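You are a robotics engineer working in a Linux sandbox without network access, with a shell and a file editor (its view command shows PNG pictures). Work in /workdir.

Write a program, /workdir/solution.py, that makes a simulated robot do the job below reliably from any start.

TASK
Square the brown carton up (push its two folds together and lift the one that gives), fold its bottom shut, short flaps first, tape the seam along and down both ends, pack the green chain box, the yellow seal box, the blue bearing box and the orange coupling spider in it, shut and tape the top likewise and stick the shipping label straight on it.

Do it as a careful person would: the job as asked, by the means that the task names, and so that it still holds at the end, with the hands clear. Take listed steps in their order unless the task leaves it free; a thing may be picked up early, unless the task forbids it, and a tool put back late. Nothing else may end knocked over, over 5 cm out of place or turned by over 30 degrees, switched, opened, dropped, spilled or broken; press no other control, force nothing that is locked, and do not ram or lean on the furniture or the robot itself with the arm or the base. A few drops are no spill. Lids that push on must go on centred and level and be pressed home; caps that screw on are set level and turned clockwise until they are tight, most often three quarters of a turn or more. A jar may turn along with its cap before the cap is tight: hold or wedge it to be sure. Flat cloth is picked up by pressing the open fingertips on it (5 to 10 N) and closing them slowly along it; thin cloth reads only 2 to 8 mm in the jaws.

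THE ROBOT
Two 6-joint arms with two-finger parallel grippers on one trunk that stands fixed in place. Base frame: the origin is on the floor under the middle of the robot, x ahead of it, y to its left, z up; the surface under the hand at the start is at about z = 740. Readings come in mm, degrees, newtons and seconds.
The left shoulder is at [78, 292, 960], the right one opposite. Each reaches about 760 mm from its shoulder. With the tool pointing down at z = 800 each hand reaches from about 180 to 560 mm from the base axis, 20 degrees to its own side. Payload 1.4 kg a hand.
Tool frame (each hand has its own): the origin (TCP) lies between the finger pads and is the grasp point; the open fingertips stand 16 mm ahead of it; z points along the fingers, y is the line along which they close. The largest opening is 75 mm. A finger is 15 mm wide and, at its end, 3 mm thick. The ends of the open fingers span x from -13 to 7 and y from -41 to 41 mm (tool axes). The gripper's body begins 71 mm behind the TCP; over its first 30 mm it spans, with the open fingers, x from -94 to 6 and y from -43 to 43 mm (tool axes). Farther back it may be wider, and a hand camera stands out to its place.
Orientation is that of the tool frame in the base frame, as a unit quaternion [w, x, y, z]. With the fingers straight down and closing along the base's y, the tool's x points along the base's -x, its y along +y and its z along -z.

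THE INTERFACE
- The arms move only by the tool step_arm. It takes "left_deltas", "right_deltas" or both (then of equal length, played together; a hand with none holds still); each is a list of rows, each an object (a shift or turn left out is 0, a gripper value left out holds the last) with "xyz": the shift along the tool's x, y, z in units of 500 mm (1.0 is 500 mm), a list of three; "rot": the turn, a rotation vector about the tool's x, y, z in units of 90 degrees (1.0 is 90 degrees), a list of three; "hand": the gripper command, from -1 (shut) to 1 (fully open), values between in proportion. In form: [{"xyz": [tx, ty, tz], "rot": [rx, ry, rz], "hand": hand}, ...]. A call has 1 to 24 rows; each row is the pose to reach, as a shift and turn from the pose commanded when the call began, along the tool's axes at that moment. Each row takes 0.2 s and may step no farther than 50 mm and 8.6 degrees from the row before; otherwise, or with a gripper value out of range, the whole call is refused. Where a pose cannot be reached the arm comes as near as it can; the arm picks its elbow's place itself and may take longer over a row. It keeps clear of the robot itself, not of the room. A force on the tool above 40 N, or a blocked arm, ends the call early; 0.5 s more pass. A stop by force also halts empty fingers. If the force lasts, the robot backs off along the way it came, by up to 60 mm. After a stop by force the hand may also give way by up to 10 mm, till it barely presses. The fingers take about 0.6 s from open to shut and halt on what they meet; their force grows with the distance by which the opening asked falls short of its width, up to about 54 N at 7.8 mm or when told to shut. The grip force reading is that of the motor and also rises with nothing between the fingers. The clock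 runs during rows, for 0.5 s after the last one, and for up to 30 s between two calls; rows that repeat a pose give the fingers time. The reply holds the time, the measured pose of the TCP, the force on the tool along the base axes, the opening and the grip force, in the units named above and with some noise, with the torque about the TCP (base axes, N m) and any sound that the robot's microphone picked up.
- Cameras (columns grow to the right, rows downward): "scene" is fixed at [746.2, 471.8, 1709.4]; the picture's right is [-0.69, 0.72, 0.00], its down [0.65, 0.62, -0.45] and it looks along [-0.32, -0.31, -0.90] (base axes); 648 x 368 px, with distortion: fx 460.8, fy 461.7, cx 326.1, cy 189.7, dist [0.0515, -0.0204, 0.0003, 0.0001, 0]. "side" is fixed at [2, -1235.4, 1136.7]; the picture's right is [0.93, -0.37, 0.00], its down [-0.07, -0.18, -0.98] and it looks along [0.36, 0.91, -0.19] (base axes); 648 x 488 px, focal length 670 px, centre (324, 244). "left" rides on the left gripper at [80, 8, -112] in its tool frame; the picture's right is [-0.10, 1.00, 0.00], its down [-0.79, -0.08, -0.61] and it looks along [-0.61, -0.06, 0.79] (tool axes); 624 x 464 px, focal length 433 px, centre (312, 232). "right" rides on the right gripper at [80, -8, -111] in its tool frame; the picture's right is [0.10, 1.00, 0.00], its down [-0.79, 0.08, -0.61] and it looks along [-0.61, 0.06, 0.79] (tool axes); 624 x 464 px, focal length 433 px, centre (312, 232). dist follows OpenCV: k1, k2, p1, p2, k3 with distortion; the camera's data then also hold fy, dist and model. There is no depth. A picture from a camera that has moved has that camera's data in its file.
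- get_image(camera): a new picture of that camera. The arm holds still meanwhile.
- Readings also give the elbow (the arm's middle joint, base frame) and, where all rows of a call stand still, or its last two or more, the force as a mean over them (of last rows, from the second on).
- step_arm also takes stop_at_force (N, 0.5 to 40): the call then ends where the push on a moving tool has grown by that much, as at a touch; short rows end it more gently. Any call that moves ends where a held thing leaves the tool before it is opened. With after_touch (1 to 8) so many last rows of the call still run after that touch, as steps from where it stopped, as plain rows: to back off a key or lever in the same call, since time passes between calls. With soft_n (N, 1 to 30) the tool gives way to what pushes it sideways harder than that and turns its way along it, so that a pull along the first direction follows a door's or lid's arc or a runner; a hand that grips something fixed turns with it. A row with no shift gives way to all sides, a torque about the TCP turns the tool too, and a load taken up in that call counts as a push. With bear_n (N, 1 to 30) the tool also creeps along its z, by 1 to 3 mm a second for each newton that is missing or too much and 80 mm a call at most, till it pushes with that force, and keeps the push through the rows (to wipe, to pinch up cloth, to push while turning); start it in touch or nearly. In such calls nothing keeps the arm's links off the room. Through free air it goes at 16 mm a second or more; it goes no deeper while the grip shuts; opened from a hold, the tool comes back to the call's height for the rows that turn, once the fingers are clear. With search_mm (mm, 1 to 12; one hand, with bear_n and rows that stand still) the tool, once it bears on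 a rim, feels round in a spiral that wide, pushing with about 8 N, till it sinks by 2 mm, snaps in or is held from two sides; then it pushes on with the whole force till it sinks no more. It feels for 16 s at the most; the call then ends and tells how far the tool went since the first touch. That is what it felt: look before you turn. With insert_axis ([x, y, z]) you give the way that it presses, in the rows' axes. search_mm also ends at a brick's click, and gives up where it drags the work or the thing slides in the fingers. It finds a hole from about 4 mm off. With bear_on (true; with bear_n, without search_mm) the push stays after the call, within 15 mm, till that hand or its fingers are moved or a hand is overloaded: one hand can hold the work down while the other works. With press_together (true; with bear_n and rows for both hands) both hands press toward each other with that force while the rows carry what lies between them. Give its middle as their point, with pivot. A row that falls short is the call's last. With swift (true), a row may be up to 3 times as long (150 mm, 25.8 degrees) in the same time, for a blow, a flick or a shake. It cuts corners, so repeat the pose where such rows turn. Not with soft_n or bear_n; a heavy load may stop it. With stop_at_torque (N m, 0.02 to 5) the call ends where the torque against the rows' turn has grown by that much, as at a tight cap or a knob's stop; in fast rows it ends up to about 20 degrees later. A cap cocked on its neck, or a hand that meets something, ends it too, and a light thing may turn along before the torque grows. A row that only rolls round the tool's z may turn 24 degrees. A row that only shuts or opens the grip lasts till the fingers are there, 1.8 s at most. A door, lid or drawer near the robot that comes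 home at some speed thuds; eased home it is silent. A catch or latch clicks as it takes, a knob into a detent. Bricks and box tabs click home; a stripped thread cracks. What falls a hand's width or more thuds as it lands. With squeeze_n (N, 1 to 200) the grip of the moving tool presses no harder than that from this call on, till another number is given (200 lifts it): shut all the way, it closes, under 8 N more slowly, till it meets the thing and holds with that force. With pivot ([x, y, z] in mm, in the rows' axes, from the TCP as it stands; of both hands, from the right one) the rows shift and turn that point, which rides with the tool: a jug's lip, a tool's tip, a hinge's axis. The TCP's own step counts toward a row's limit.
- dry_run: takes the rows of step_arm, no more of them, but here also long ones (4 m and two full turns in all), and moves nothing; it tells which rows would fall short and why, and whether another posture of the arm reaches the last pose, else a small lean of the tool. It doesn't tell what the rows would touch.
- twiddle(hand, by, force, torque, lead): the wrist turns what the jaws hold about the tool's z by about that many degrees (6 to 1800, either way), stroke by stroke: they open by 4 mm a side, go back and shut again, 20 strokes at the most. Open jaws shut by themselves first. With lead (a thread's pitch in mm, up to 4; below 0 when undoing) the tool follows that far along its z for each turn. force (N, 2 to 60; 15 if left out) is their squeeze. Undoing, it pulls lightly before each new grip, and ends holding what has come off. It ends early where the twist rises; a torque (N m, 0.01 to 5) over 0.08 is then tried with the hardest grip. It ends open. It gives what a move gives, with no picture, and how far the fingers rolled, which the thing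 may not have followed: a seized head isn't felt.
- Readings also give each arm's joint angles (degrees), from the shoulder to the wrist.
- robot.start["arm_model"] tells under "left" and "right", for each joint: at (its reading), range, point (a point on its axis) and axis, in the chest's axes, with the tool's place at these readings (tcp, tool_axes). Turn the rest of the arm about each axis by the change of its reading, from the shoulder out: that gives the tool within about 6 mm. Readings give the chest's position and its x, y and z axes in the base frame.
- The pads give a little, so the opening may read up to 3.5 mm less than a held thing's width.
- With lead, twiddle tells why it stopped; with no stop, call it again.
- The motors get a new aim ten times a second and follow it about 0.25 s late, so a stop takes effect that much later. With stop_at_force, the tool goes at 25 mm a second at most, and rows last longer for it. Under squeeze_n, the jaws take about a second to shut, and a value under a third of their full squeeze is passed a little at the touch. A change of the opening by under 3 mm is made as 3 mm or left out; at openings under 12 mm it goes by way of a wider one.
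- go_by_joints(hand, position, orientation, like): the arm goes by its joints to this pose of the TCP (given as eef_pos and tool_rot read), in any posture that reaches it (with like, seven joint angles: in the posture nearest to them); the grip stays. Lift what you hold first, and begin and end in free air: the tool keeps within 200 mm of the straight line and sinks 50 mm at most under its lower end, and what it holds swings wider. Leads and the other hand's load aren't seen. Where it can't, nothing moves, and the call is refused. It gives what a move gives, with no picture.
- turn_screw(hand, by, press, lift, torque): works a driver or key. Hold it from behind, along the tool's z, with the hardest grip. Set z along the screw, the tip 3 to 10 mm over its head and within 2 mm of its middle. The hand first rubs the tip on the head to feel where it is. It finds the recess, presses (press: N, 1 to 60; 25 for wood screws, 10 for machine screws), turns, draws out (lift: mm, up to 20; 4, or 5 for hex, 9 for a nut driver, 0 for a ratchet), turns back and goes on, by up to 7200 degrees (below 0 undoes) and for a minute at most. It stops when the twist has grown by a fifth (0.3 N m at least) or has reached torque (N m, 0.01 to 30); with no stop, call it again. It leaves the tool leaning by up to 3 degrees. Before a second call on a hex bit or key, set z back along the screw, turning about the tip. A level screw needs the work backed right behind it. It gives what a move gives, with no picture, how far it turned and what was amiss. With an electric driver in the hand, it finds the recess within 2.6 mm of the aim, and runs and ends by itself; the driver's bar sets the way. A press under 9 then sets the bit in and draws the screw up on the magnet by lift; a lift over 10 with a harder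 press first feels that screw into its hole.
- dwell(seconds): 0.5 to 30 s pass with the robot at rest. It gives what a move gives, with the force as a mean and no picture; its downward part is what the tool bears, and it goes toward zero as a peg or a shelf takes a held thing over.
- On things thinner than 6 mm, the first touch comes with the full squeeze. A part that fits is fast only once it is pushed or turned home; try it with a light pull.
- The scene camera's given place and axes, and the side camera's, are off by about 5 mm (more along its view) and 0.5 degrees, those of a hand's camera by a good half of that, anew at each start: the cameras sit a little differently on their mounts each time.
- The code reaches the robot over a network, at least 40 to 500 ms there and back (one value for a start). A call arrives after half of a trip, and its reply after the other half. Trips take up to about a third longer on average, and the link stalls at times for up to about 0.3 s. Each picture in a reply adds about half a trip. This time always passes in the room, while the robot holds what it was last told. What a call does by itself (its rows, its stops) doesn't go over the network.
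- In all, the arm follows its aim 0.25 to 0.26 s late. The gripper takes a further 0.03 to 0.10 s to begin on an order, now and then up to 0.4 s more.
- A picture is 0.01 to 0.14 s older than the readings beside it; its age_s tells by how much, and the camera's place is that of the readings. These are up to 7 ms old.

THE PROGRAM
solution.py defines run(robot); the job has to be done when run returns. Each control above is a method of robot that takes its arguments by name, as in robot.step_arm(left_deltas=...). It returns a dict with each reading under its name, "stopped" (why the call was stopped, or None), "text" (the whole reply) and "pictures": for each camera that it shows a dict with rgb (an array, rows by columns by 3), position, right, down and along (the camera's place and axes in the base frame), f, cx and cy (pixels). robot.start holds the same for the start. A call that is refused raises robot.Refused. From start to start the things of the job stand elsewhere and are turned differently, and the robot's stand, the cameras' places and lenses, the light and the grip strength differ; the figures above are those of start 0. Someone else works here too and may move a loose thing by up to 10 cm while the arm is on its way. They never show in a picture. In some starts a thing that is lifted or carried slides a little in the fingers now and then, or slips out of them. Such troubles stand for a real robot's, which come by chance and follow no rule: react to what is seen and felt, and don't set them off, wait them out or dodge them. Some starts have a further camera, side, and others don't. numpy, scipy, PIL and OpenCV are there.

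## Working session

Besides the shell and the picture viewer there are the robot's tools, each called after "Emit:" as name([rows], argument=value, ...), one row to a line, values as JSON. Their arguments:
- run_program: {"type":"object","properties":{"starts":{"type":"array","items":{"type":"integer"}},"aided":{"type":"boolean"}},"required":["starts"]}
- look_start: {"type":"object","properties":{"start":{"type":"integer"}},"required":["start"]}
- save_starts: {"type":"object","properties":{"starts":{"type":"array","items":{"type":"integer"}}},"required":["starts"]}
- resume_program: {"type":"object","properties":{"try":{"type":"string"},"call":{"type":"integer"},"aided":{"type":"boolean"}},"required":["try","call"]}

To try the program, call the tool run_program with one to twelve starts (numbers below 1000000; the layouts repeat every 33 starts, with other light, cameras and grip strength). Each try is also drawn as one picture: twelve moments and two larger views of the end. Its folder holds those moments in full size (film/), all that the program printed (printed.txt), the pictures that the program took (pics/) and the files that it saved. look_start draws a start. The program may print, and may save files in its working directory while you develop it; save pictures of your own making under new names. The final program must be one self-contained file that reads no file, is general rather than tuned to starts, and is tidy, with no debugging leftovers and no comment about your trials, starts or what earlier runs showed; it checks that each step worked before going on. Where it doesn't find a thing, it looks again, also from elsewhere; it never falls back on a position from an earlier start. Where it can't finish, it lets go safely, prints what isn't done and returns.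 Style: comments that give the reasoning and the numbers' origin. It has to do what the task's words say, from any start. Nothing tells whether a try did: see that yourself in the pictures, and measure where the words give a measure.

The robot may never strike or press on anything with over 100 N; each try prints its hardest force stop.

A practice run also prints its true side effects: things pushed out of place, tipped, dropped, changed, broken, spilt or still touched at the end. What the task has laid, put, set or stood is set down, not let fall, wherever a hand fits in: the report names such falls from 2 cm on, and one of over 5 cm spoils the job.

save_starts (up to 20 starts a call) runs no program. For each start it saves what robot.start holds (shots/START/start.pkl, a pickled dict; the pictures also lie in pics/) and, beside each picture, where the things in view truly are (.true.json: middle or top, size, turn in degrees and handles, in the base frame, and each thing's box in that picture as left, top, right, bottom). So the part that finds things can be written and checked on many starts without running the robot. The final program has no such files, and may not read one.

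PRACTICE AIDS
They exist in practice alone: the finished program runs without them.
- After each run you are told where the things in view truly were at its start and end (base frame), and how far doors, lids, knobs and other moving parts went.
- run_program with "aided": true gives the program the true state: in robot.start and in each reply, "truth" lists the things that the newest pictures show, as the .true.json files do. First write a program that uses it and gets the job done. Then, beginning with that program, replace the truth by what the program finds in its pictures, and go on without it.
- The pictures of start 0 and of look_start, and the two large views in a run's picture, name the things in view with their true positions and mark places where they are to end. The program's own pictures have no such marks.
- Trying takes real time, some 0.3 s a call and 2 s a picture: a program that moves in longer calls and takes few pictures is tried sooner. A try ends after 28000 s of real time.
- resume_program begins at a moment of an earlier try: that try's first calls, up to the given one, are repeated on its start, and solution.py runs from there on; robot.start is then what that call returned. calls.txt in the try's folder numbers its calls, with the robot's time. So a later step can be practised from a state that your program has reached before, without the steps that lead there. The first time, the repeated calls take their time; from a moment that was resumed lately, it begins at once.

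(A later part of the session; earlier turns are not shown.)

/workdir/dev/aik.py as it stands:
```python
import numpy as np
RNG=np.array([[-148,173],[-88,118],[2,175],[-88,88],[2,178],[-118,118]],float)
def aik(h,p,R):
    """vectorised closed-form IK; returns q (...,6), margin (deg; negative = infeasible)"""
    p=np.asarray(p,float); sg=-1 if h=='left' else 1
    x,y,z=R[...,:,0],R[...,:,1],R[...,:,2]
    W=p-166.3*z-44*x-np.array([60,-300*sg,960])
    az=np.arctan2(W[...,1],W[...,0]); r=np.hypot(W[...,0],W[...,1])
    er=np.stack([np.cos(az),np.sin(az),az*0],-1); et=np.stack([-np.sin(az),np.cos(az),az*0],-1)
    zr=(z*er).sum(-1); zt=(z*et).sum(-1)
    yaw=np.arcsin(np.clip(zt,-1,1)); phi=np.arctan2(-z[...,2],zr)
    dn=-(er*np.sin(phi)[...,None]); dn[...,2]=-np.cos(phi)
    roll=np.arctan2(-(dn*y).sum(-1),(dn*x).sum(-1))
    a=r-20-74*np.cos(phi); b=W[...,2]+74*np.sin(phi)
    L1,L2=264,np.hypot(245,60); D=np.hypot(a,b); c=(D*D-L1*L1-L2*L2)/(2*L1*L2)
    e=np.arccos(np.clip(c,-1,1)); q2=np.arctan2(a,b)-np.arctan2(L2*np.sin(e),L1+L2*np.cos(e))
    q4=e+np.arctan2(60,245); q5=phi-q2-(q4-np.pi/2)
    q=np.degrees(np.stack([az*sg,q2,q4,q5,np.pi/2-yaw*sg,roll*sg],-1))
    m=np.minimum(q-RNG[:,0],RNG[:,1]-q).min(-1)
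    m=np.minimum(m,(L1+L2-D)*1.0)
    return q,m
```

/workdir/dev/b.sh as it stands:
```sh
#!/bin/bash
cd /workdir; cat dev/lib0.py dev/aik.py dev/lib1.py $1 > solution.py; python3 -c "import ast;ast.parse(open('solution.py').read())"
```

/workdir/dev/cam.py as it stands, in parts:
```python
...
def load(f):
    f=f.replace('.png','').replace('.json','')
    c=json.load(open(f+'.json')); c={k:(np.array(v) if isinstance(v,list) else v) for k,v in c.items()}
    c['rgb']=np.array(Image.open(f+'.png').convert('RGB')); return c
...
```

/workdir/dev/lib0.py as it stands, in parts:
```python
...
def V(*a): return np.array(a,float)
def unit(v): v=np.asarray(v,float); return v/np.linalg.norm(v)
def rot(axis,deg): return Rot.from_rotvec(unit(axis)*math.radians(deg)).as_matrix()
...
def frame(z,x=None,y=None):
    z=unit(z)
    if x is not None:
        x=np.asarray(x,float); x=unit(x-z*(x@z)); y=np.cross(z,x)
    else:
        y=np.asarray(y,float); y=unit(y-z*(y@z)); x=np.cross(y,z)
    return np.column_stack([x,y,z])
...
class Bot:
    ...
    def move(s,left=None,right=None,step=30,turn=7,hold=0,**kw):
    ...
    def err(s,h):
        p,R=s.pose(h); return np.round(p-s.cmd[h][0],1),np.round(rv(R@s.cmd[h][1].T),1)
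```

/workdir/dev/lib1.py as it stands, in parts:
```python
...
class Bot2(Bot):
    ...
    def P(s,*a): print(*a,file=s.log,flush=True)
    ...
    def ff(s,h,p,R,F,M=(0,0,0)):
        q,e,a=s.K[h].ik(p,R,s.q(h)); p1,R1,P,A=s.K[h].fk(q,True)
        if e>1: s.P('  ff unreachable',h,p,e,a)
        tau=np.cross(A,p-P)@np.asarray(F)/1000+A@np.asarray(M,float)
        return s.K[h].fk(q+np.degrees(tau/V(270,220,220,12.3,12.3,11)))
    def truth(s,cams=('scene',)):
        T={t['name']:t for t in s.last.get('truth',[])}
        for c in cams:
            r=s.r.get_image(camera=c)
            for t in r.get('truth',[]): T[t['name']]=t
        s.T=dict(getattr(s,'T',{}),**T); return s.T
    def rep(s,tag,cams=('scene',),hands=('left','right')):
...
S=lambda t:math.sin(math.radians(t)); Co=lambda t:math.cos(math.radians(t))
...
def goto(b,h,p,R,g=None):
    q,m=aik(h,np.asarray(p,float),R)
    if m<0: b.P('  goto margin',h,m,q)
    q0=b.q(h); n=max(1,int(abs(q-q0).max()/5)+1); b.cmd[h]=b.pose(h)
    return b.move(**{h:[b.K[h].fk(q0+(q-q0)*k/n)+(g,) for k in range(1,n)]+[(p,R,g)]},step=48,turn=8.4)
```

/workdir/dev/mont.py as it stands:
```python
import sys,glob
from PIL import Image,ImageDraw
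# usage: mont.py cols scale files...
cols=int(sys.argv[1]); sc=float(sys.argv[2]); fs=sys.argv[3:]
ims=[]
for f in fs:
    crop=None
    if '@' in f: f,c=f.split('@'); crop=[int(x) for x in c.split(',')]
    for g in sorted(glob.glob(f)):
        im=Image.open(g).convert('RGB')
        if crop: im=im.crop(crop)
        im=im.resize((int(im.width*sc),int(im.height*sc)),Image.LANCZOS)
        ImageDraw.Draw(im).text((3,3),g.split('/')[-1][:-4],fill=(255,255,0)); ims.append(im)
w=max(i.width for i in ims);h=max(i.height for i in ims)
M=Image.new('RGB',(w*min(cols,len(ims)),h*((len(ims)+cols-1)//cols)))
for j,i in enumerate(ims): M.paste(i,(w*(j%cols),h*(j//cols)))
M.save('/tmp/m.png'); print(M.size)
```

View /tmp/m.png

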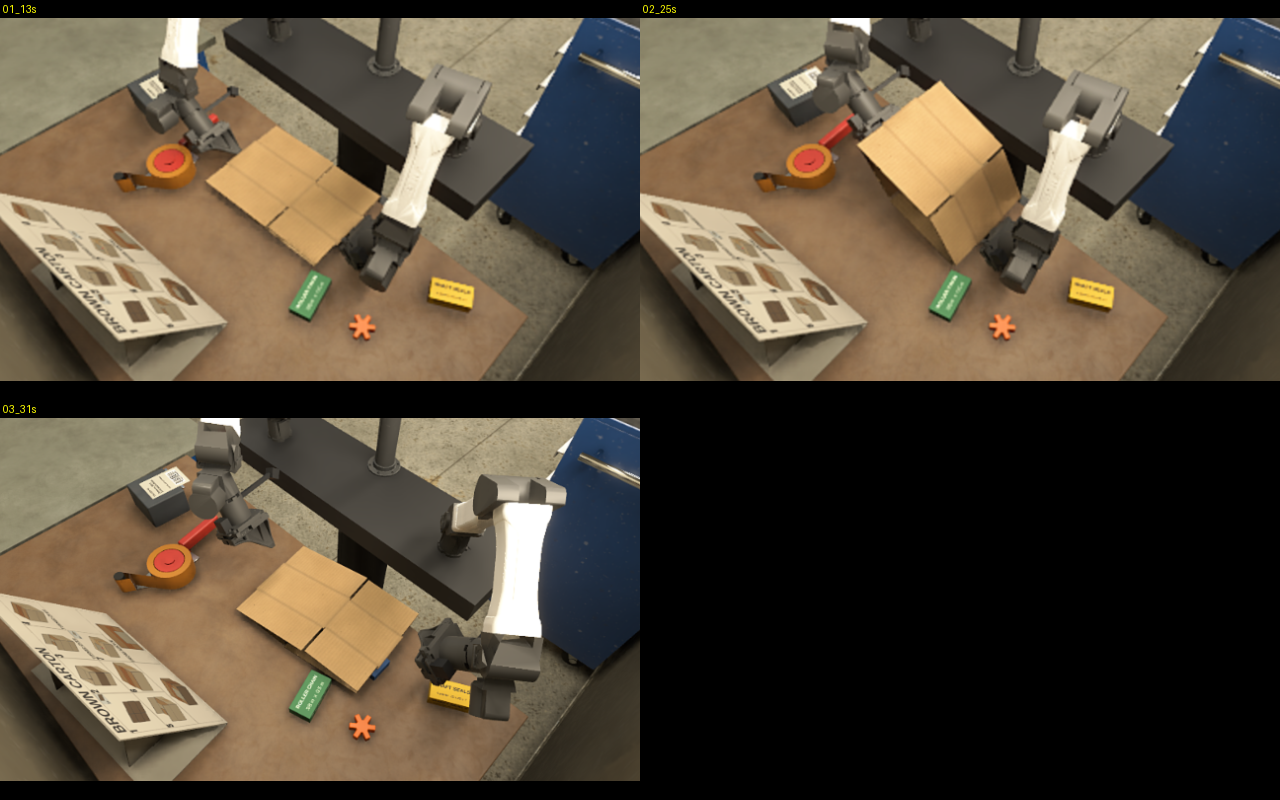

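```bash
cd /workdir
cat > dev/e4.py <<'E'
def resume(robot,run,t):
    import pickle
    am,hist=pickle.load(open(f'/workdir/runs/{run}/hist.pkl','rb'))
    robot.start.setdefault('arm_model',am)
    b=Bot2(robot); b.cmd=dict(min(hist,key=lambda h:abs(h[1]['time_s']-t))[0]); return b
def run(robot):
    import pickle
    b=resume(robot,'010_start1',26.1)
    try: main(robot,b)
    finally: pickle.dump((robot.start['arm_model'],b.hist),open('hist.pkl','wb'))
def main(robot,b):
    b.P(list(robot.start.keys())); b.rep('resumed')
    def tip(p,R,off=0): return p-R@V(0,off,16)
    C=V(352,144,740); ex=rot(Z,-84)@V(1,0,0); ey=np.cross(Z,ex)
    W=lambda x,y,z:C+ex*x+ey*y+Z*z
    lw=lambda:b.truth(())['brown carton left wall']['now']
    def rgo(th,Fv,Fh=0,up=0,tilt=35,**k):
        R=frame(-ex*S(tilt)-Z*Co(tilt),x=-ey)
        return b.move(right=b.ff('right',tip(W(105+(153+up)*Co(th),0,(153+up)*S(th)),R),R,-Z*Fv-ex*Fh),**k)
    rgo(92,10,2,step=5,hold=2); b.rep('press',('side',))
    b.move(left=(b.cmd['left'][0]-ex*15+Z*5,None),step=8); b.move(left=(b.cmd['left'][0]-ex*70+Z*150+V(50,0,0),None)); b.rep('left off',('side','scene'))
    for top,wait in ((100,25),(120,0),(140,0),(160,0)):
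        for th in range(90,top+1,10):
            rgo(th,9,2,step=8); 
        b.rep(f'at{top}',('side','scene'))
        if wait: b.last=robot.dwell(seconds=wait)
        for th in range(top-10,top-90,-10):
            rgo(th,2,0,step=10); b.rep(f'  back{th}',())
            if lw()>th+15: break
        rgo(th,0,0,up=15,step=10,hold=2); b.rep('free',('side',))
        th=lw(); rgo(th,0,0,up=10); rgo(th,8,2,step=4); 
        for t in np.arange(th+10,90,10): rgo(t,10,2,step=8)
E
dev/b.sh dev/e4.py
```

```text
(no output)
```

Emit:
resume_program(try="010_start1", call=26, aided=true)

```text
start 1: the program ran to its end; ended at 162 s after 98 calls; force stops 0; side effects: none; picture: runs/015_start1/film.png
truly, at the start (base frame, mm): brown carton middle [352.0, 144.0, 742.0], turned -84.0 degrees; green chain box middle [525.0, 297.0, 752.0], turned -163.0 degrees; brown carton inside top [307.0, 140.0, 818.0], turned -84.0 degrees; yellow seal box middle [315.0, 507.0, 755.0], turned 119.0 degrees; blue bearing box middle [373.0, 340.0, 750.0], turned 1.0 degrees; orange coupling spider middle [498.0, 421.0, 749.0], turned 128.0 degrees; shipping label middle [388.0, -412.0, 815.0], turned -95.0 degrees; brown carton back bottom flap middle [278.0, -14.0, 751.0], turned to 0.0 degrees (shut 90.0, open 0.0); brown carton right bottom flap middle [285.0, -43.0, 744.0], turned to -0.0 degrees (shut 90.0, open 0.0); brown carton back wall middle [366.0, -5.0, 751.0], turned to 178.0 degrees (shut 90.0, open 0.0); brown carton front bottom flap middle [263.0, 136.0, 742.0], turned to 0.0 degrees (shut 90.0, open 0.0); brown carton right wall middle [369.0, -35.0, 744.0], turned to 2.0 degrees (shut 90.0, open 0.0); brown carton left bottom flap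 middle [264.0, 166.0, 748.0], turned to 0.0 degrees (shut 90.0, open 0.0); brown carton left wall middle [349.0, 174.0, 748.0], turned to 2.0 degrees (shut 90.0, open 0.0); brown carton back top flap middle [455.0, 4.0, 751.0], turned to 0.0 degrees (shut 90.0, open 0.0); brown carton right top flap middle [454.0, -27.0, 744.0], turned to -0.0 degrees (shut 90.0, open 0.0)
truly, at the end (base frame, mm): brown carton middle [344.0, 384.0, 742.0], turned -91.0 degrees; green chain box middle [526.0, 297.0, 752.0], turned -164.0 degrees; brown carton inside top [300.0, 384.0, 818.0], turned -91.0 degrees; yellow seal box middle [305.0, 539.0, 755.0], turned 135.0 degrees; blue bearing box middle [383.0, 517.0, 750.0], turned -1.0 degrees; orange coupling spider middle [499.0, 421.0, 749.0], turned 126.0 degrees; shipping label middle [388.0, -412.0, 815.0], turned -95.0 degrees; brown carton back wall middle [342.0, 269.0, 843.0], turned to 139.7 degrees (shut 90.0, open 0.0); brown carton back top flap middle [431.0, 268.0, 843.0], turned to 0.0 degrees (shut 90.0, open 0.0); brown carton left wall middle [345.0, 433.0, 794.0], turned to 40.3 degrees (shut 90.0, open 0.0); brown carton left top flap middle [430.0, 431.0, 794.0], turned to 0.0 degrees (shut 90.0, open 0.0); brown carton back bottom flap middle [254.0, 271.0, 843.0], turned to 0.0 degrees (shut 90.0, open 0.0); brown carton right wall middle [342.0, 220.0, 791.0], turned to 40.3 degrees (shut 90.0, open 0.0); brown carton right top flap middle [427.0, 219.0, 791.0], turned to -0.0 degrees (shut 90.0, open 0.0); brown carton front top flap middle [433.0, 382.0, 742.0], turned to 0.0 degrees (shut 90.0, open 0.0); brown carton left bottom flap middle [260.0, 434.0, 794.0], turned to 0.0 degrees (shut 90.0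, open 0.0)
truly, parts that move: brown carton back bottom flap turns from 90 (shut) to 0 (open) degrees: 0 at the start, 0 to 0 on the way, 0 at the end; brown carton right bottom flap turns from 90 (shut) to 0 (open) degrees: -0 at the start, -0 to 0.2 on the way, 0.2 at the end; brown carton back wall turns from 90 (shut) to 0 (open) degrees: 178 at the start, 73.8 to 178 on the way, 139.7 at the end; brown carton front bottom flap turns from 90 (shut) to 0 (open) degrees: 0 at the start, 0 to 0.4 on the way, 0.4 at the end; brown carton right wall turns from 90 (shut) to 0 (open) degrees: 2 at the start, 2 to 106.2 on the way, 40.3 at the end; brown carton left bottom flap turns from 90 (shut) to 0 (open) degrees: 0 at the start, 0 to 0 on the way, 0 at the end; brown carton left wall turns from 90 (shut) to 0 (open) degrees: 2 at the start, 2 to 106.2 on the way, 40.3 at the end; brown carton back top flap turns from 90 (shut) to 0 (open) degrees: 0 at the start, 0 to 0 on the way, 0 at the end
```

```bash
cd /workdir && head -22 runs/015_start1/log.txt | cut -c1-400; ls runs/015_start1/pics | grep side.png | head -5; python3 dev/mont.py 3 0.8 $(ls runs/015_start1/pics/*side.png | head -4) $(ls runs/015_start1/pics/*scene.png | head -3| tail -2)
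```

```text
['stopped', 'text', 'time_s', 'left_eef_pos', 'left_tool_rot', 'left_force', 'left_mean force', 'left_torque', 'left_grip_width', 'left_grip_force', 'left_joint angles', 'left_elbow', 'right_eef_pos', 'right_tool_rot', 'right_force', 'right_mean force', 'right_torque', 'right_grip_width', 'right_grip_force', 'right_joint angles', 'right_elbow', "left joints allow a turn about the tool's z of", "ri
[26s] resumed: C[353,142,746] yaw-85 tilt2 lw=95.3 | L e[1,4,-3] F[0,3,5] g0 | R e[-2,2,5] F[-1,-2,3] g0
[28s] press: C[353,142,746] yaw-85 tilt2 lw=98.5 | L e[1,4,-3] F[-1,3,4] g0 | R e[-1,15,19] F[-1,-1,11] g0
[31s] left off: C[353,142,742] yaw-85 tilt0 lw=96.3 | L e[0,-3,-2] F[0,0,-2] g0 | R e[-1,15,19] F[-1,-2,10] g0
[34s] at100: C[353,142,742] yaw-85 tilt0 lw=105.9 | L e[1,-2,-1] F[0,-1,-1] g0 | R e[-2,15,17] F[-2,0,8] g0
[61s]   back90: C[353,142,742] yaw-85 tilt0 lw=94.8 | L e[1,-2,-1] F[-1,-1,0] g0 | R e[0,8,8] F[2,1,6] g0
[62s]   back80: C[353,142,742] yaw-85 tilt0 lw=83.7 | L e[1,-2,-1] F[-1,-1,0] g0 | R e[-1,7,9] F[1,0,7] g0
[64s]   back70: C[353,142,742] yaw-85 tilt0 lw=72.6 | L e[1,-2,-1] F[0,-2,0] g0 | R e[-2,5,9] F[2,-1,8] g0
[65s]   back60: C[354,150,742] yaw-86 tilt0 lw=57.2 | L e[1,-2,-1] F[-1,-2,0] g0 | R e[-2,2,3] F[0,1,1] g0
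[66s]   back50: C[353,152,742] yaw-86 tilt0 lw=50.3 | L e[1,-2,-1] F[0,-1,0] g0 | R e[-1,1,1] F[-1,1,1] g0
[67s]   back40: C[353,152,742] yaw-86 tilt0 lw=50.3 | L e[1,-2,-1] F[-1,-1,0] g0 | R e[0,0,0] F[0,0,1] g0
[68s]   back30: C[353,152,742] yaw-86 tilt0 lw=50.3 | L e[1,-2,-1] F[-2,-1,0] g0 | R e[-1,0,0] F[-1,0,1] g0
[70s] free: C[353,152,742] yaw-86 tilt0 lw=50.3 | L e[1,-2,-1] F[-2,-1,-1] g0 | R e[-2,0,-3] F[0,0,-2] g0
[82s] at120: C[345,228,742] yaw-88 tilt0 lw=82.1 | L e[1,-2,-1] F[-1,-2,0] g0 | R e[-3,-2,0] F[-2,-3,-2] g0
[84s]   back110: C[346,228,743] yaw-88 tilt1 lw=77.0 | L e[1,-2,-1] F[-1,-1,-1] g0 | R e[1,0,-3] F[2,1,0] g0
[85s]   back100: C[346,228,742] yaw-88 tilt0 lw=68.7 | L e[1,-2,-1] F[-1,-1,0] g0 | R e[0,0,-2] F[3,1,-1] g0
[87s]   back90: C[346,228,742] yaw-88 tilt0 lw=56.9 | L e[1,-2,-1] F[0,-1,-1] g0 | R e[1,2,-2] F[3,2,-1] g0
[88s]   back80: C[346,228,742] yaw-88 tilt0 lw=56.9 | L e[1,-2,-1] F[-1,-1,-1] g0 | R e[1,0,-1] F[2,1,0] g0
[89s]   back70: C[346,228,742] yaw-88 tilt0 lw=56.9 | L e[1,-2,-1] F[-1,-1,-1] g0 | R e[0,0,-2] F[3,2,0] g0
[90s]   back60: C[346,228,742] yaw-88 tilt0 lw=56.9 | L e[1,-2,-1] F[-1,-2,0] g0 | R e[0,1,-1] F[2,1,1] g0
[92s]   back50: C[346,228,742] yaw-88 tilt0 lw=56.9 | L e[1,-2,-1] F[-1,-1,1] g0 | R e[0,0,0] F[0,0,1] g0
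[93s]   back40: C[346,228,742] yaw-88 tilt0 lw=56.9 | L e[1,-2,-1] F[-1,-1,0] g0 | R e[0,1,1] F[0,0,0] g0
034_side.png
037_side.png
042_side.png
056_side.png
068_side.png
(1554, 780)
```

View /tmp/m.png

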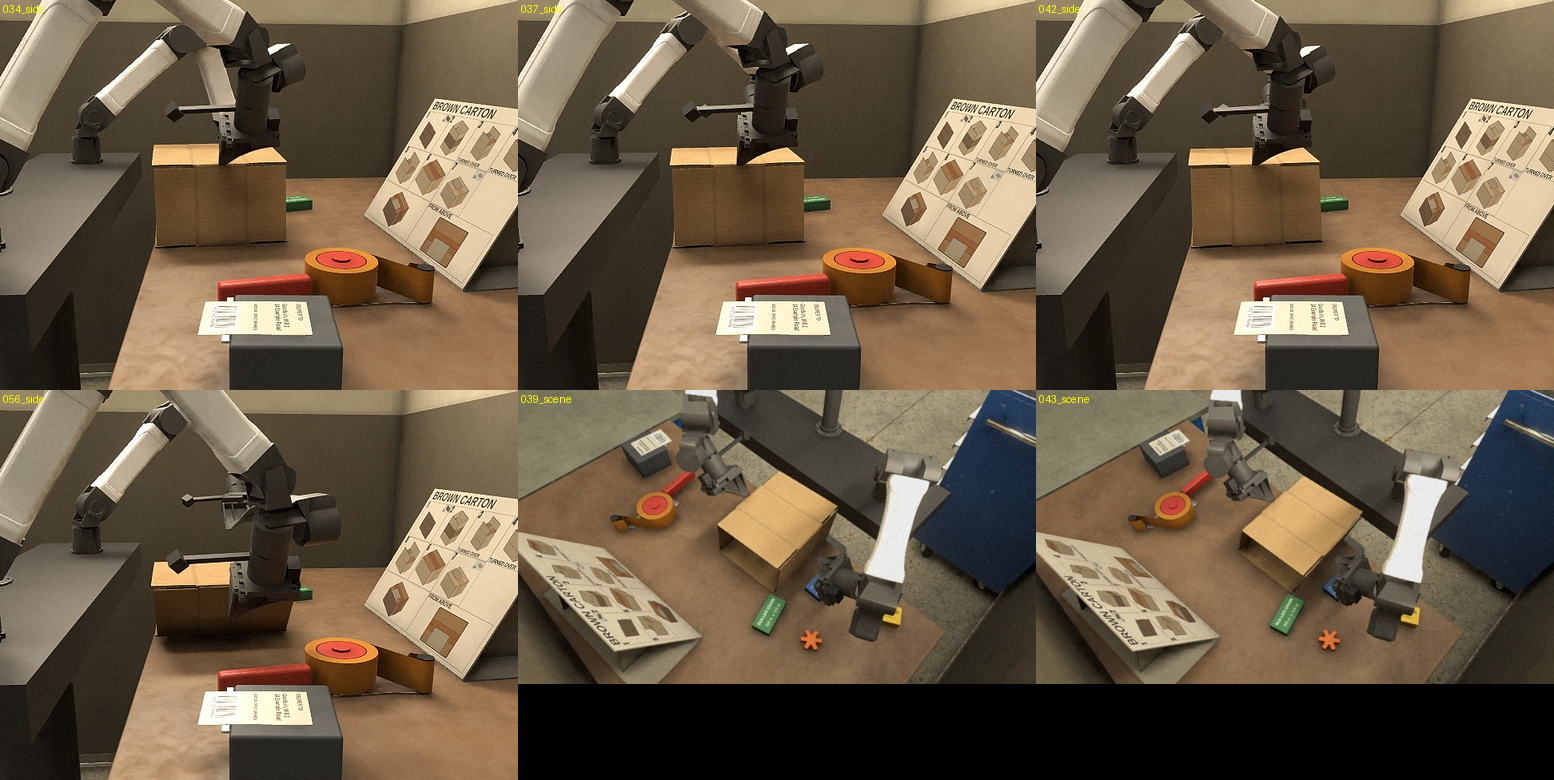

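```bash
cd /workdir && python3 - <<'E'
s=open('dev/e4.py').read()
i=s.index("    for top,wait")
s=s[:i]+'''    b.move(right=(b.cmd['right'][0]+ex*50,None),step=8); C+=ex*50; th=90
    for top in (135,150,165):
        while th<top: th=min(top,th+10); rgo(th,9,1,step=8,tilt=30)
        b.rep(f'at{top}',('side','scene'))
        for th in range(top-10,top-100,-5):
            rgo(th,3,0,step=10,tilt=30); b.rep(f'  back{th}',())
            if th<top-50: 
                rgo(th,0,0,up=12,step=10,hold=2,tilt=30); b.rep('   free',())
                a=lw(); c=b.T['brown carton']; C[:2]=c['centre'][:2]
                if a>th+3: break
                rgo(th,4,0,step=5,tilt=30)
        b.rep('free',('side',))
        th=lw(); rgo(th,0,0,up=10,tilt=30); rgo(th,9,1,step=4,tilt=30)
'''
open('dev/e4.py','w').write(s)
E
dev/b.sh dev/e4.py
```

```text
(no output)
```

Emit:
resume_program(try="010_start1", call=26, aided=true)

```text
start 1: the program ran to its end; ended at 146 s after 100 calls; force stops 0; side effects: sp carton back is still touched; picture: runs/016_start1/film.png
truly, at the start (base frame, mm): brown carton middle [352.0, 144.0, 742.0], turned -84.0 degrees; green chain box middle [525.0, 297.0, 752.0], turned -163.0 degrees; brown carton inside top [307.0, 140.0, 818.0], turned -84.0 degrees; yellow seal box middle [315.0, 507.0, 755.0], turned 119.0 degrees; blue bearing box middle [373.0, 340.0, 750.0], turned 1.0 degrees; orange coupling spider middle [498.0, 421.0, 749.0], turned 128.0 degrees; shipping label middle [388.0, -412.0, 815.0], turned -95.0 degrees; brown carton back bottom flap middle [278.0, -14.0, 751.0], turned to 0.0 degrees (shut 90.0, open 0.0); brown carton right bottom flap middle [285.0, -43.0, 744.0], turned to -0.0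 degrees (shut 90.0, open 0.0); brown carton back wall middle [366.0, -5.0, 751.0], turned to 178.0 degrees (shut 90.0, open 0.0); brown carton front bottom flap middle [263.0, 136.0, 742.0], turned to 0.0 degrees (shut 90.0, open 0.0); brown carton right wall middle [369.0, -35.0, 744.0], turned to 2.0 degrees (shut 90.0, open 0.0); brown carton left bottom flap middle [264.0, 166.0, 748.0], turned to 0.0 degrees (shut 90.0, open 0.0); brown carton left wall middle [349.0, 174.0, 748.0], turned to 2.0 degrees (shut 90.0, open 0.0); brown carton back top flap middle [455.0, 4.0, 751.0], turned to 0.0 degrees (shut 90.0, open 0.0); brown carton right top flap middle [454.0, -27.0, 744.0], turned to -0.0 degrees (shut 90.0, open 0.0)
truly, at the end (base frame, mm): brown carton middle [343.0, 286.0, 742.0], turned -90.0 degrees; green chain box middle [525.0, 297.0, 752.0], turned -163.0 degrees; brown carton inside top [298.0, 286.0, 818.0], turned -90.0 degrees; yellow seal box middle [315.0, 507.0, 755.0], turned 119.0 degrees; blue bearing box middle [379.0, 425.0, 750.0], turned 0.0 degrees; orange coupling spider middle [498.0, 421.0, 749.0], turned 128.0 degrees; shipping label middle [388.0, -412.0, 815.0], turned -95.0 degrees; brown carton back wall middle [343.0, 309.0, 894.0], turned to 81.3 degrees (shut 90.0, open 0.0); brown carton back top flap middle [432.0, 309.0, 894.0], turned to 0.0 degrees (shut 90.0, open 0.0); brown carton right wall middle [343.0, 191.0, 818.0], turned to 98.7 degrees (shut 90.0, open 0.0); brown carton right top flap middle [428.0, 191.0, 818.0], turned to -0.0 degrees (shut 90.0, open 0.0); brown carton left wall middle [343.0, 404.0, 818.0], turned to 98.7 degrees (shut 90.0, open 0.0); brown carton left top flap middle [428.0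, 404.0, 818.0], turned to 0.1 degrees (shut 90.0, open 0.0); brown carton back bottom flap middle [254.0, 309.0, 894.0], turned to 0.0 degrees (shut 90.0, open 0.0); brown carton right bottom flap middle [258.0, 191.0, 818.0], turned to 0.2 degrees (shut 90.0, open 0.0); brown carton left bottom flap middle [258.0, 405.0, 818.0], turned to -0.0 degrees (shut 90.0, open 0.0)
truly, parts that move: brown carton back bottom flap turns from 90 (shut) to 0 (open) degrees: 0 at the start, 0 to 0 on the way, 0 at the end; brown carton right bottom flap turns from 90 (shut) to 0 (open) degrees: -0 at the start, -0 to 0.2 on the way, 0.2 at the end; brown carton back wall turns from 90 (shut) to 0 (open) degrees: 178 at the start, 45 to 178 on the way, 81.3 at the end; brown carton front bottom flap turns from 90 (shut) to 0 (open) degrees: 0 at the start, 0 to 0.4 on the way, 0.4 at the end; brown carton right wall turns from 90 (shut) to 0 (open) degrees: 2 at the start, 2 to 135 on the way, 98.7 at the end; brown carton left bottom flap turns from 90 (shut) to 0 (open) degrees: 0 at the start, 0 to 0 on the way, -0 at the end; brown carton left wall turns from 90 (shut) to 0 (open) degrees: 2 at the start, 2 to 135 on the way, 98.7 at the end; brown carton back top flap turns from 90 (shut) to 0 (open) degrees: 0 at the start, 0 to 0 on the way, 0 at the end
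```

```bash
cd /workdir && tail -n +2 runs/016_start1/log.txt | sed 's/| L.*| R/| R/' | cut -c1-150 | head -60
```

```text
[26s] resumed: C[353,142,746] yaw-85 tilt2 lw=95.3 | R e[-2,2,5] F[-1,-2,3] g0
[28s] press: C[353,142,746] yaw-85 tilt2 lw=98.3 | R e[-1,14,19] F[-1,-1,11] g0
[31s] left off: C[353,142,742] yaw-85 tilt0 lw=96.1 | R e[-1,15,19] F[-1,-2,10] g0
[40s] at135: C[354,99,742] yaw-86 tilt0 lw=135.0 | R e[0,12,22] F[0,-7,19] g0
[42s]   back125: C[352,88,742] yaw-85 tilt0 lw=131.7 | R e[-1,6,4] F[0,2,2] g0
[43s]   back120: C[352,88,742] yaw-85 tilt0 lw=127.1 | R e[0,4,2] F[2,1,1] g0
[44s]   back115: C[352,88,742] yaw-85 tilt0 lw=121.2 | R e[-1,1,0] F[3,2,0] g0
[45s]   back110: C[352,88,742] yaw-85 tilt0 lw=115.8 | R e[-1,1,-2] F[3,2,0] g0
[46s]   back105: C[352,88,742] yaw-85 tilt0 lw=110.1 | R e[0,0,-2] F[3,1,0] g0
[47s]   back100: C[352,88,742] yaw-85 tilt0 lw=104.4 | R e[1,0,-2] F[2,1,0] g0
[48s]   back95: C[352,88,742] yaw-85 tilt0 lw=99.2 | R e[1,0,-1] F[4,1,0] g0
[49s]   back90: C[352,88,742] yaw-85 tilt0 lw=94.1 | R e[1,2,-2] F[2,1,0] g0
[50s]   back85: C[352,88,742] yaw-85 tilt0 lw=88.5 | R e[1,1,-2] F[2,1,1] g0
[51s]   back80: C[352,88,742] yaw-85 tilt0 lw=83.8 | R e[1,1,-2] F[3,1,0] g0
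[52s]    free: C[352,88,742] yaw-85 tilt0 lw=83.6 | R e[0,0,-3] F[0,0,0] g0
[52s] free: C[352,88,742] yaw-85 tilt0 lw=83.6 | R e[0,0,-3] F[0,0,0] g0
[65s] at150: C[346,151,742] yaw-88 tilt0 lw=135.0 | R e[-1,7,17] F[-1,-8,18] g0
[67s]   back140: C[345,162,742] yaw-88 tilt0 lw=119.6 | R e[-1,2,-2] F[1,1,-1] g0
[68s]   back135: C[345,166,742] yaw-88 tilt0 lw=109.8 | R e[0,1,-2] F[3,2,-1] g0
[69s]   back130: C[345,167,742] yaw-87 tilt0 lw=102.5 | R e[0,2,-2] F[2,2,0] g0
[70s]   back125: C[345,167,742] yaw-87 tilt0 lw=95.7 | R e[1,1,-2] F[1,1,-1] g0
[71s]   back120: C[345,167,742] yaw-87 tilt0 lw=89.6 | R e[0,0,-2] F[2,2,0] g0
[72s]   back115: C[345,167,742] yaw-87 tilt0 lw=89.1 | R e[0,1,-3] F[0,0,0] g0
[73s]   back110: C[345,167,742] yaw-87 tilt0 lw=89.1 | R e[1,1,-2] F[2,1,0] g0
[74s]   back105: C[345,167,742] yaw-87 tilt0 lw=89.1 | R e[2,2,-2] F[2,1,0] g0
[75s]   back100: C[345,167,742] yaw-87 tilt0 lw=89.1 | R e[2,2,-2] F[2,2,0] g0
[76s]   back95: C[345,167,742] yaw-87 tilt0 lw=89.1 | R e[0,1,-2] F[2,1,0] g0
[78s]    free: C[345,167,742] yaw-87 tilt0 lw=89.1 | R e[1,0,-2] F[0,0,-1] g0
[82s]   back90: C[345,168,742] yaw-87 tilt0 lw=91.1 | R e[-1,1,-2] F[2,2,0] g0
[84s]    free: C[346,171,742] yaw-87 tilt0 lw=89.9 | R e[0,0,-5] F[0,-1,-1] g0
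[86s]   back85: C[346,171,742] yaw-87 tilt0 lw=90.0 | R e[-1,11,10] F[1,1,8] g0
[88s]    free: C[346,171,742] yaw-87 tilt0 lw=87.9 | R e[-1,2,-1] F[-2,-1,-1] g0
[90s]   back80: C[346,171,742] yaw-87 tilt0 lw=87.9 | R e[0,-1,-3] F[2,1,1] g0
[92s]    free: C[346,171,742] yaw-87 tilt0 lw=87.9 | R e[1,1,-3] F[-1,1,-1] g0
[92s] free: C[346,171,742] yaw-87 tilt0 lw=87.9 | R e[1,1,-3] F[-1,1,-1] g0
[106s] at165: C[343,268,742] yaw-91 tilt0 lw=135.0 | R e[-1,32,54] F[-2,-13,34] g0
[108s]   back155: C[343,268,742] yaw-91 tilt0 lw=132.5 | R e[0,8,7] F[0,0,1] g0
[109s]   back150: C[342,270,742] yaw-91 tilt0 lw=121.7 | R e[-2,0,-1] F[2,1,1] g0
[110s]   back145: C[342,275,742] yaw-91 tilt0 lw=109.7 | R e[0,1,-3] F[2,3,0] g0
[111s]   back140: C[342,276,742] yaw-91 tilt0 lw=101.2 | R e[0,2,-3] F[3,5,-1] g0
[112s]   back135: C[342,276,742] yaw-91 tilt0 lw=93.6 | R e[1,1,-3] F[2,2,-1] g0
[113s]   back130: C[342,276,742] yaw-91 tilt0 lw=92.2 | R e[2,1,-3] F[2,4,0] g0
[114s]   back125: C[342,276,742] yaw-91 tilt0 lw=92.2 | R e[0,1,-3] F[3,2,0] g0
[115s]   back120: C[342,276,742] yaw-91 tilt0 lw=92.2 | R e[0,2,-2] F[2,4,0] g0
[116s]   back115: C[342,276,742] yaw-91 tilt0 lw=92.2 | R e[0,1,-3] F[2,2,0] g0
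[117s]   back110: C[342,276,742] yaw-91 tilt0 lw=92.2 | R e[1,2,-3] F[1,1,-1] g0
[118s]    free: C[342,276,742] yaw-91 tilt0 lw=92.2 | R e[1,1,-2] F[0,-2,-2] g0
  ff unreachable right [348.3 215.7 897.6] 13.57763708108556 0.39730244465798975
  ff unreachable right [349.7 203.  901.6] 3.9289609360155833 0.35323100081438163
[124s]   back105: C[341,283,742] yaw-91 tilt0 lw=105.0 | R e[0,1,0] F[-1,-1,1] g0
  ff unreachable right [349.3 206.1 913.2] 4.14728661123597 1.677657556965938
[125s]    free: C[341,283,742] yaw-91 tilt0 lw=105.0 | R e[-1,-2,-5] F[3,2,1] g0
  ff unreachable right [348.7 210.  901.6] 10.71873572593663 0.4380890024405257
[128s]   back100: C[342,283,742] yaw-91 tilt0 lw=102.8 | R e[-1,0,1] F[-1,-1,0] g0
  ff unreachable right [349.8 199.1 916.3] 6.033172296402031 0.25501438057440357
[130s]    free: C[342,284,742] yaw-91 tilt0 lw=100.6 | R e[1,1,1] F[0,0,1] g0
  ff unreachable right [351.  198.  904.5] 1.5956147651549686 0.3682025376084039
[133s]   back95: C[342,284,742] yaw-91 tilt0 lw=97.2 | R e[0,0,-3] F[-3,-3,-1] g0
[134s]    free: C[343,285,742] yaw-90 tilt0 lw=96.5 | R e[1,-1,-3] F[-1,0,0] g0
[137s]   back90: C[343,285,742] yaw-90 tilt0 lw=92.3 | R e[0,0,-3] F[3,4,0] g0
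```

```bash
cd /workdir
cat > /tmp/r.py <<'E'
exec(open('/workdir/dev/lib0.py').read()); exec(open('/workdir/dev/aik.py').read())
S=lambda t:math.sin(math.radians(t)); Co=lambda t:math.cos(math.radians(t))
for tilt in (30,45):
  for z in (818,866,900):
    o=f'tilt{tilt} z{z}: '
    for cx in (300,350,400,450,500,550):
        ok=[]
        for p in range(-60,120,5):
            m=99
            for h,sg in(('left',1),('right',-1)):
                R=rot([0,1,0],-p)@frame([0,-sg*S(tilt),-Co(tilt)],x=[-1,0,0])
                m=min(m,aik(h,V(cx,30+sg*108,z)-R[:,2]*16,R)[1])
            if m>3: ok.append(p)
        o+=f' x{cx}:{(min(ok),max(ok)) if ok else None}'
    print(o)
E
python3 /tmp/r.py; grep -n "" runs/016_start1/calls.txt | sed -n '50,60p' | tr '\n' ';'
```

```text
tilt30 z818:  x300:(-50, 45) x350:(-40, 60) x400:(-30, 65) x450:(-20, 70) x500:(-5, 75) x550:(5, 80)
tilt30 z866:  x300:(-40, 55) x350:(-35, 65) x400:(-25, 75) x450:(-15, 75) x500:(-5, 80) x550:(10, 85)
tilt30 z900:  x300:(-35, 60) x350:(-30, 70) x400:(-20, 80) x450:(-10, 80) x500:(0, 85) x550:(10, 90)
tilt45 z818:  x300:(-55, 45) x350:(-45, 60) x400:(-35, 65) x450:(-25, 70) x500:(-10, 75) x550:(5, 85)
tilt45 z866:  x300:(-50, 50) x350:(-40, 65) x400:(-30, 75) x450:(-20, 80) x500:(-10, 85) x550:(5, 90)
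tilt45 z900:  x300:(-45, 60) x350:(-35, 70) x400:(-25, 80) x450:(-15, 85) x500:(-5, 85) x550:(10, 90)
50:50 49.9 s step_arm;51:51 50.9 s step_arm;52:52 52.3 s step_arm;53:53 52.4 s get_image;54:54 53.3 s step_arm;55:55 55.3 s step_arm;56:56 56.7 s step_arm;57:57 58.1 s step_arm;58:58 59.5 s step_arm;59:59 61.1 s step_arm;60:60 62.6 s step_arm;
```

```bash
cd /workdir && cat dev/b.sh && cat > dev/lib2.py <<'E'
import pickle
from scipy.optimize import least_squares
class Counted:
    def __init__(s,r,n=0): s._r=r; s.n=n; s.start=r.start; s.Refused=r.Refused; s.truth={t['name']:t for t in r.start.get('truth',[])}; s.fresh=dict(s.truth)
    def __getattr__(s,k):
        f=getattr(s._r,k)
        def g(**a):
            s.n+=1; r=f(**a); T={t['name']:t for t in r.get('truth',[])}
            s.truth.update(T); s.fresh=dict(s.fresh,**T) if k=='get_image' else T
            return r
        return g
FROM=None
def mark(b,name):
    b.last=b.r.dwell(seconds=0.5); pickle.dump((b.r.n,b.cmd,b.st,b.r.truth),open(name+'.pkl','wb')); b.P('MARK',name,b.r.n)
def run(robot):
    r=Counted(robot); b=Bot2(r); b.st={}
    if FROM:
        r.n,b.cmd,b.st,T=pickle.load(open('/workdir/runs/'+FROM+'.pkl','rb')); r.truth=dict(T,**r.truth)
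    main(r,b)
def cmodel(th,A):
    """part centres in the carton frame (origin: tube centre; x along the front wall, y bottom->top, z front->back)"""
    u=V(Co(th),0,S(th)); n=V(-S(th),0,Co(th)); M={}
    W={'front':(-75*u,-Z),'back':(75*u,Z),'left':(V(-105,0,0),n),'right':(V(105,0,0),-n)}
    for k,(c,o) in W.items():
        M['brown carton'+('' if k=='front' else f' {k} wall')]=c+1.7*o
        for e,sg in(('bottom',-1),('top',1)):
            nm=f'brown carton {k} {e} flap'; a=A.get(nm,0); hy=51 if k in('front','back') else 46.7
            M[nm]=c+1.7*o+V(0,sg*hy,0)+38*(V(0,sg*Co(a),0)-o*S(a))
    return M
def cpose(b,cams=('scene','side')):
    for c in cams: b.r.get_image(camera=c)
    T=b.r.fresh; A={k:t['now'] for k,t in b.r.truth.items() if 'now' in t}
    ths=[t['now'] if 'back' not in k else 180-t['now'] for k,t in T.items() if k.endswith('wall')]
    th=ths[0] if ths else b.st.get('th',90); b.st['th']=th
    M=cmodel(th,A); K=[k for k in M if k in T]
    X=np.array([M[k] for k in K]); Y=np.array([T[k]['centre'] for k in K])
    R=Rot.align_vectors(Y-Y.mean(0),X-X.mean(0))[0].as_matrix(); c=Y.mean(0)-R@X.mean(0)
    b.st['res']=np.abs(X@R.T+c-Y).max()
    return c,R
def rep(b,tag,cams=('scene','side'),hands=('left','right')):
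    c,R=cpose(b,cams); T=b.r.fresh
    o=f"[{b.last['time_s']:.0f}s #{b.r.n}] {tag}: c{c.round().astype(int).tolist()} yaw{math.degrees(math.atan2(R[1,0],R[0,0])):.0f} ey{np.round(R[:,1],2).tolist()} exz{R[2,0]:.2f} th{b.st['th']:.0f} r{b.st['res']:.0f}"
    for n,t in sorted(T.items()):
        if n.endswith('flap') and abs(t['now'])>1.5: o+=' '+''.join(w[0] for w in n.split()[2:4])+f"={t['now']:.0f}"
    for h in hands:
        o+=f" | {h[0].upper()} e{b.err(h)[0].round().astype(int).tolist()} F{np.round(b.last[h+'_force']).astype(int).tolist()} g{b.last[h+'_grip_width']:.0f}"
    b.P(o.replace(', ',',')); return c,R
def tip(p,R,off=0): return p-R@V(1,off,16)
X=V(1,0,0); Y=V(0,1,0)
def ffp(b,h,p,R,F,off=0):
    t=tip(p,R,off); return b.ff(h,t,R,F,np.cross(p-t,F)/1000)
E
cat > dev/b.sh <<'E'
#!/bin/bash
cd /workdir; cat dev/lib0.py dev/aik.py dev/lib1.py dev/lib2.py "$@" > solution.py; python3 -m py_compile solution.py
E
cat > dev/e5.py <<'E'
def turn(b,c,R,phi0,phi1,h0,h1,z1,F=8,xt=400):
    ex=R[:,0] if R[1,0]<0 else -R[:,0]; ex=unit(ex*[1,1,0]); ey=np.cross(Z,ex)   # ex to the right
    def go(c,ex,phi,d,F,**k):
        ey=np.cross(Z,ex); a={}
        for h,sg in(('left',1),('right',-1)):
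            Rt=rot(ex,phi)@frame(ex*sg*S(32)-Z*Co(32),x=-ey)
            a[h]=ffp(b,h,c-sg*ex*(108.5+d),Rt,ex*sg*F,0)+(0,)
        return a
    def mv(L,**k): return b.move(**{h:[a[h] for a in L] for h in('left','right')},**k)
    for h in('left','right'): 
        w=go(c+Z*120,ex,phi0*.5,50,0)[h]; goto(b,h,*w)
    mv([go(c,ex,phi0,25,0)]); rep(b,'near')
    mv([go(c,ex,phi0,3,0),go(c,ex,phi0,0,F)],step=5,hold=2); rep(b,'pressed')
    c1=V(xt,30,c[2]); e1=-Y
    mv([go(c+Z*25,ex,phi0,0,F)],step=10); rep(b,'lifted')
    L=[]
    for t in np.linspace(0,1,13):
        a=90*t; z=740+h0*Co(a)+h1*S(a)+20; cc=c+(c1-c)*min(1,2*t); cc[2]=z
        L.append(go(cc,unit(ex+(e1-ex)*min(1,2*t)),phi0+(phi1-phi0)*t,0,F))
    mv(L[:7]); rep(b,'half'); mv(L[7:],hold=2); rep(b,'turned')
    c1[2]=z1-3; mv([go(c1,e1,phi1,0,F)],step=5,hold=2); rep(b,'down')
    mv([go(c1,e1,phi1,0,0),go(c1,e1,phi1,30,0)],step=6); rep(b,'free')
    mv([go(c1+Z*140,e1,15,60,0)])
def main(robot,b):
    b.move(right=(b.cmd['right'][0]+V(0,-40,40),None))
    c,R=rep(b,'start')
    turn(b,c,R,60,-28,78.5,126,866)
    rep(b,'stood'); mark(b,'stood')
E
dev/b.sh dev/e5.py; sed -i 's/^FROM=None/FROM=None; N0=52/; s/r=Counted(robot);/r=Counted(robot,N0);/' solution.py
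```

```text
#!/bin/bash
cd /workdir; cat dev/lib0.py dev/aik.py dev/lib1.py $1 > solution.py; python3 -c "import ast;ast.parse(open('solution.py').read())"
```

Emit:
resume_program(try="016_start1", call=52, aided=true)

```text
start 1: the program ran to its end; ended at 82 s after 30 calls; force stops 0; side effects: none; picture: runs/017_start1/film.png
truly, at the start (base frame, mm): brown carton middle [352.0, 144.0, 742.0], turned -84.0 degrees; green chain box middle [525.0, 297.0, 752.0], turned -163.0 degrees; brown carton inside top [307.0, 140.0, 818.0], turned -84.0 degrees; yellow seal box middle [315.0, 507.0, 755.0], turned 119.0 degrees; blue bearing box middle [373.0, 340.0, 750.0], turned 1.0 degrees; orange coupling spider middle [498.0, 421.0, 749.0], turned 128.0 degrees; shipping label middle [388.0, -412.0, 815.0], turned -95.0 degrees; brown carton back bottom flap middle [278.0, -14.0, 751.0], turned to 0.0 degrees (shut 90.0, open 0.0); brown carton right bottom flap middle [285.0, -43.0, 744.0], turned to -0.0 degrees (shut 90.0, open 0.0); brown carton back wall middle [366.0, -5.0, 751.0], turned to 178.0 degrees (shut 90.0, open 0.0); brown carton front bottom flap middle [263.0, 136.0, 742.0], turned to 0.0 degrees (shut 90.0, open 0.0); brown carton right wall middle [369.0, -35.0, 744.0], turned to 2.0 degrees (shut 90.0, open 0.0); brown carton left bottom flap middle [264.0, 166.0, 748.0], turned to 0.0 degrees (shut 90.0, open 0.0); brown carton left wall middle [349.0, 174.0, 748.0], turned to 2.0 degrees (shut 90.0, open 0.0); brown carton back top flap middle [455.0, 4.0, 751.0], turned to 0.0 degrees (shut 90.0, open 0.0); brown carton right top flap middle [454.0, -27.0, 744.0], turned to -0.0 degrees (shut 90.0, open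 0.0)
truly, at the end (base frame, mm): brown carton middle [317.0, 37.0, 866.0], turned -90.0 degrees; green chain box middle [525.0, 297.0, 752.0], turned -163.0 degrees; brown carton inside top [393.0, 37.0, 911.0], turned -90.0 degrees; yellow seal box middle [315.0, 507.0, 755.0], turned 119.0 degrees; blue bearing box middle [374.0, 337.0, 750.0], turned 1.0 degrees; orange coupling spider middle [498.0, 421.0, 749.0], turned 128.0 degrees; shipping label middle [388.0, -412.0, 815.0], turned -95.0 degrees; brown carton left bottom flap middle [393.0, 140.0, 951.0], turned to -0.0 degrees (shut 90.0, open 0.0); brown carton right bottom flap middle [394.0, -73.0, 951.0], turned to 0.2 degrees (shut 90.0, open 0.0); brown carton left wall middle [393.0, 140.0, 866.0], turned to 87.0 degrees (shut 90.0, open 0.0); brown carton right wall middle [394.0, -74.0, 866.0], turned to 87.0 degrees (shut 90.0, open 0.0); brown carton front bottom flap middle [317.0, 37.0, 955.0], turned to 0.4 degrees (shut 90.0, open 0.0); brown carton back bottom flap middle [470.0, 30.0, 955.0], turned to 0.0 degrees (shut 90.0, open 0.0); brown carton back wall middle [470.0, 30.0, 866.0], turned to 93.0 degrees (shut 90.0, open 0.0); brown carton left top flap middle [393.0, 140.0, 782.0], turned to 0.0 degrees (shut 90.0, open 0.0); brown carton right top flap middle [394.0, -74.0, 782.0], turned to -0.0 degrees (shut 90.0, open 0.0)
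truly, parts that move: brown carton back bottom flap turns from 90 (shut) to 0 (open) degrees: 0 at the start, 0 to 0 on the way, 0 at the end; brown carton right bottom flap turns from 90 (shut) to 0 (open) degrees: -0 at the start, -0 to 0.2 on the way, 0.2 at the end; brown carton back wall turns from 90 (shut) to 0 (open) degrees: 178 at the start, 45 to 178 on the way, 93 at the end; brown carton front bottom flap turns from 90 (shut) to 0 (open) degrees: 0 at the start, 0 to 0.4 on the way, 0.4 at the end; brown carton right wall turns from 90 (shut) to 0 (open) degrees: 2 at the start, 2 to 135 on the way, 87 at the end; brown carton left bottom flap turns from 90 (shut) to 0 (open) degrees: 0 at the start, 0 to 0 on the way, -0 at the end; brown carton left wall turns from 90 (shut) to 0 (open) degrees: 2 at the start, 2 to 135 on the way, 87 at the end; brown carton back top flap turns from 90 (shut) to 0 (open) degrees: 0 at the start, -0.9 to 0 on the way, -0.9 at the end
```

```bash
cd /workdir && cat runs/017_start1/log.txt | cut -c1-200; tail -1 runs/017_start1/calls.txt; python3 dev/mont.py 4 0.7 'runs/017_start1/pics/0[5-9]*side.png@60,60,600,420'
```

```text
[53s #55] start: c[353,79,818] yaw-85 ey[1.0,0.08,0.0] exz0.00 th84 r1 | L e[0,0,0] F[0,-1,-1] g0 | R e[1,0,1] F[-1,0,0] g0
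  ff unreachable left [329.9 220.  825.9] 10.94897476651217 1.4110906091006474
[61s #60] near: c[353,79,818] yaw-85 ey[1.0,0.08,0.0] exz0.00 th84 r1 | L e[-1,2,1] F[0,1,2] g0 | R e[0,0,1] F[0,0,2] g0
  ff unreachable left [331.7 198.1 825.9] 7.270539789349835 0.9337285840082591
  ff unreachable left [332.  195.1 825.9] 6.304900187368344 0.8091913699139863
[64s #63] pressed: c[354,82,818] yaw-85 ey[1.0,0.08,-0.0] exz-0.00 th86 r1 | L e[4,18,-7] F[-1,9,2] g0 | R e[5,-17,-11] F[1,-8,1] g0
[66s #66] lifted: c[350,82,841] yaw-83 ey[0.99,0.12,0.01] exz0.03 th85 r1 | L e[3,18,-8] F[1,4,-3] g0 | R e[6,-16,-10] F[1,-6,-2] g0
  ff unreachable left [407.3 147.  897.5] 7.498661006967751 2.0507988621924658
[70s #69] half: c[396,35,902] yaw-88 ey[0.74,0.02,-0.67] exz0.00 th84 r1 | L e[-1,19,-10] F[-3,6,-2] g0 | R e[0,-14,-8] F[-1,-6,0] g0
[73s #72] turned: c[398,32,880] yaw-92 ey[0.13,0.01,-0.99] exz-0.01 th88 r1 | L e[-5,18,-8] F[0,6,0] g0 | R e[-4,-15,-7] F[-3,-7,0] g0
[76s #75] down: c[394,33,866] yaw-90 ey[0.0,0.0,-1.0] exz-0.00 th87 r1 | L e[-6,18,-5] F[0,8,2] g0 | R e[-7,-14,-2] F[-2,-6,2] g0
[78s #78] free: c[393,33,866] yaw-90 ey[-0.0,-0.0,-1.0] exz0.00 th87 r1 | L e[-1,1,2] F[-4,0,0] g0 | R e[-1,3,0] F[1,0,-1] g0
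[81s #81] stood: c[393,33,866] yaw-90 ey[0.0,-0.0,-1.0] exz0.00 th87 r1 | L e[-3,2,1] F[1,0,0] g0 | R e[-1,1,1] F[2,0,0] g0
MARK stood 82
82 82.1 s dwell
(1512, 753)
```

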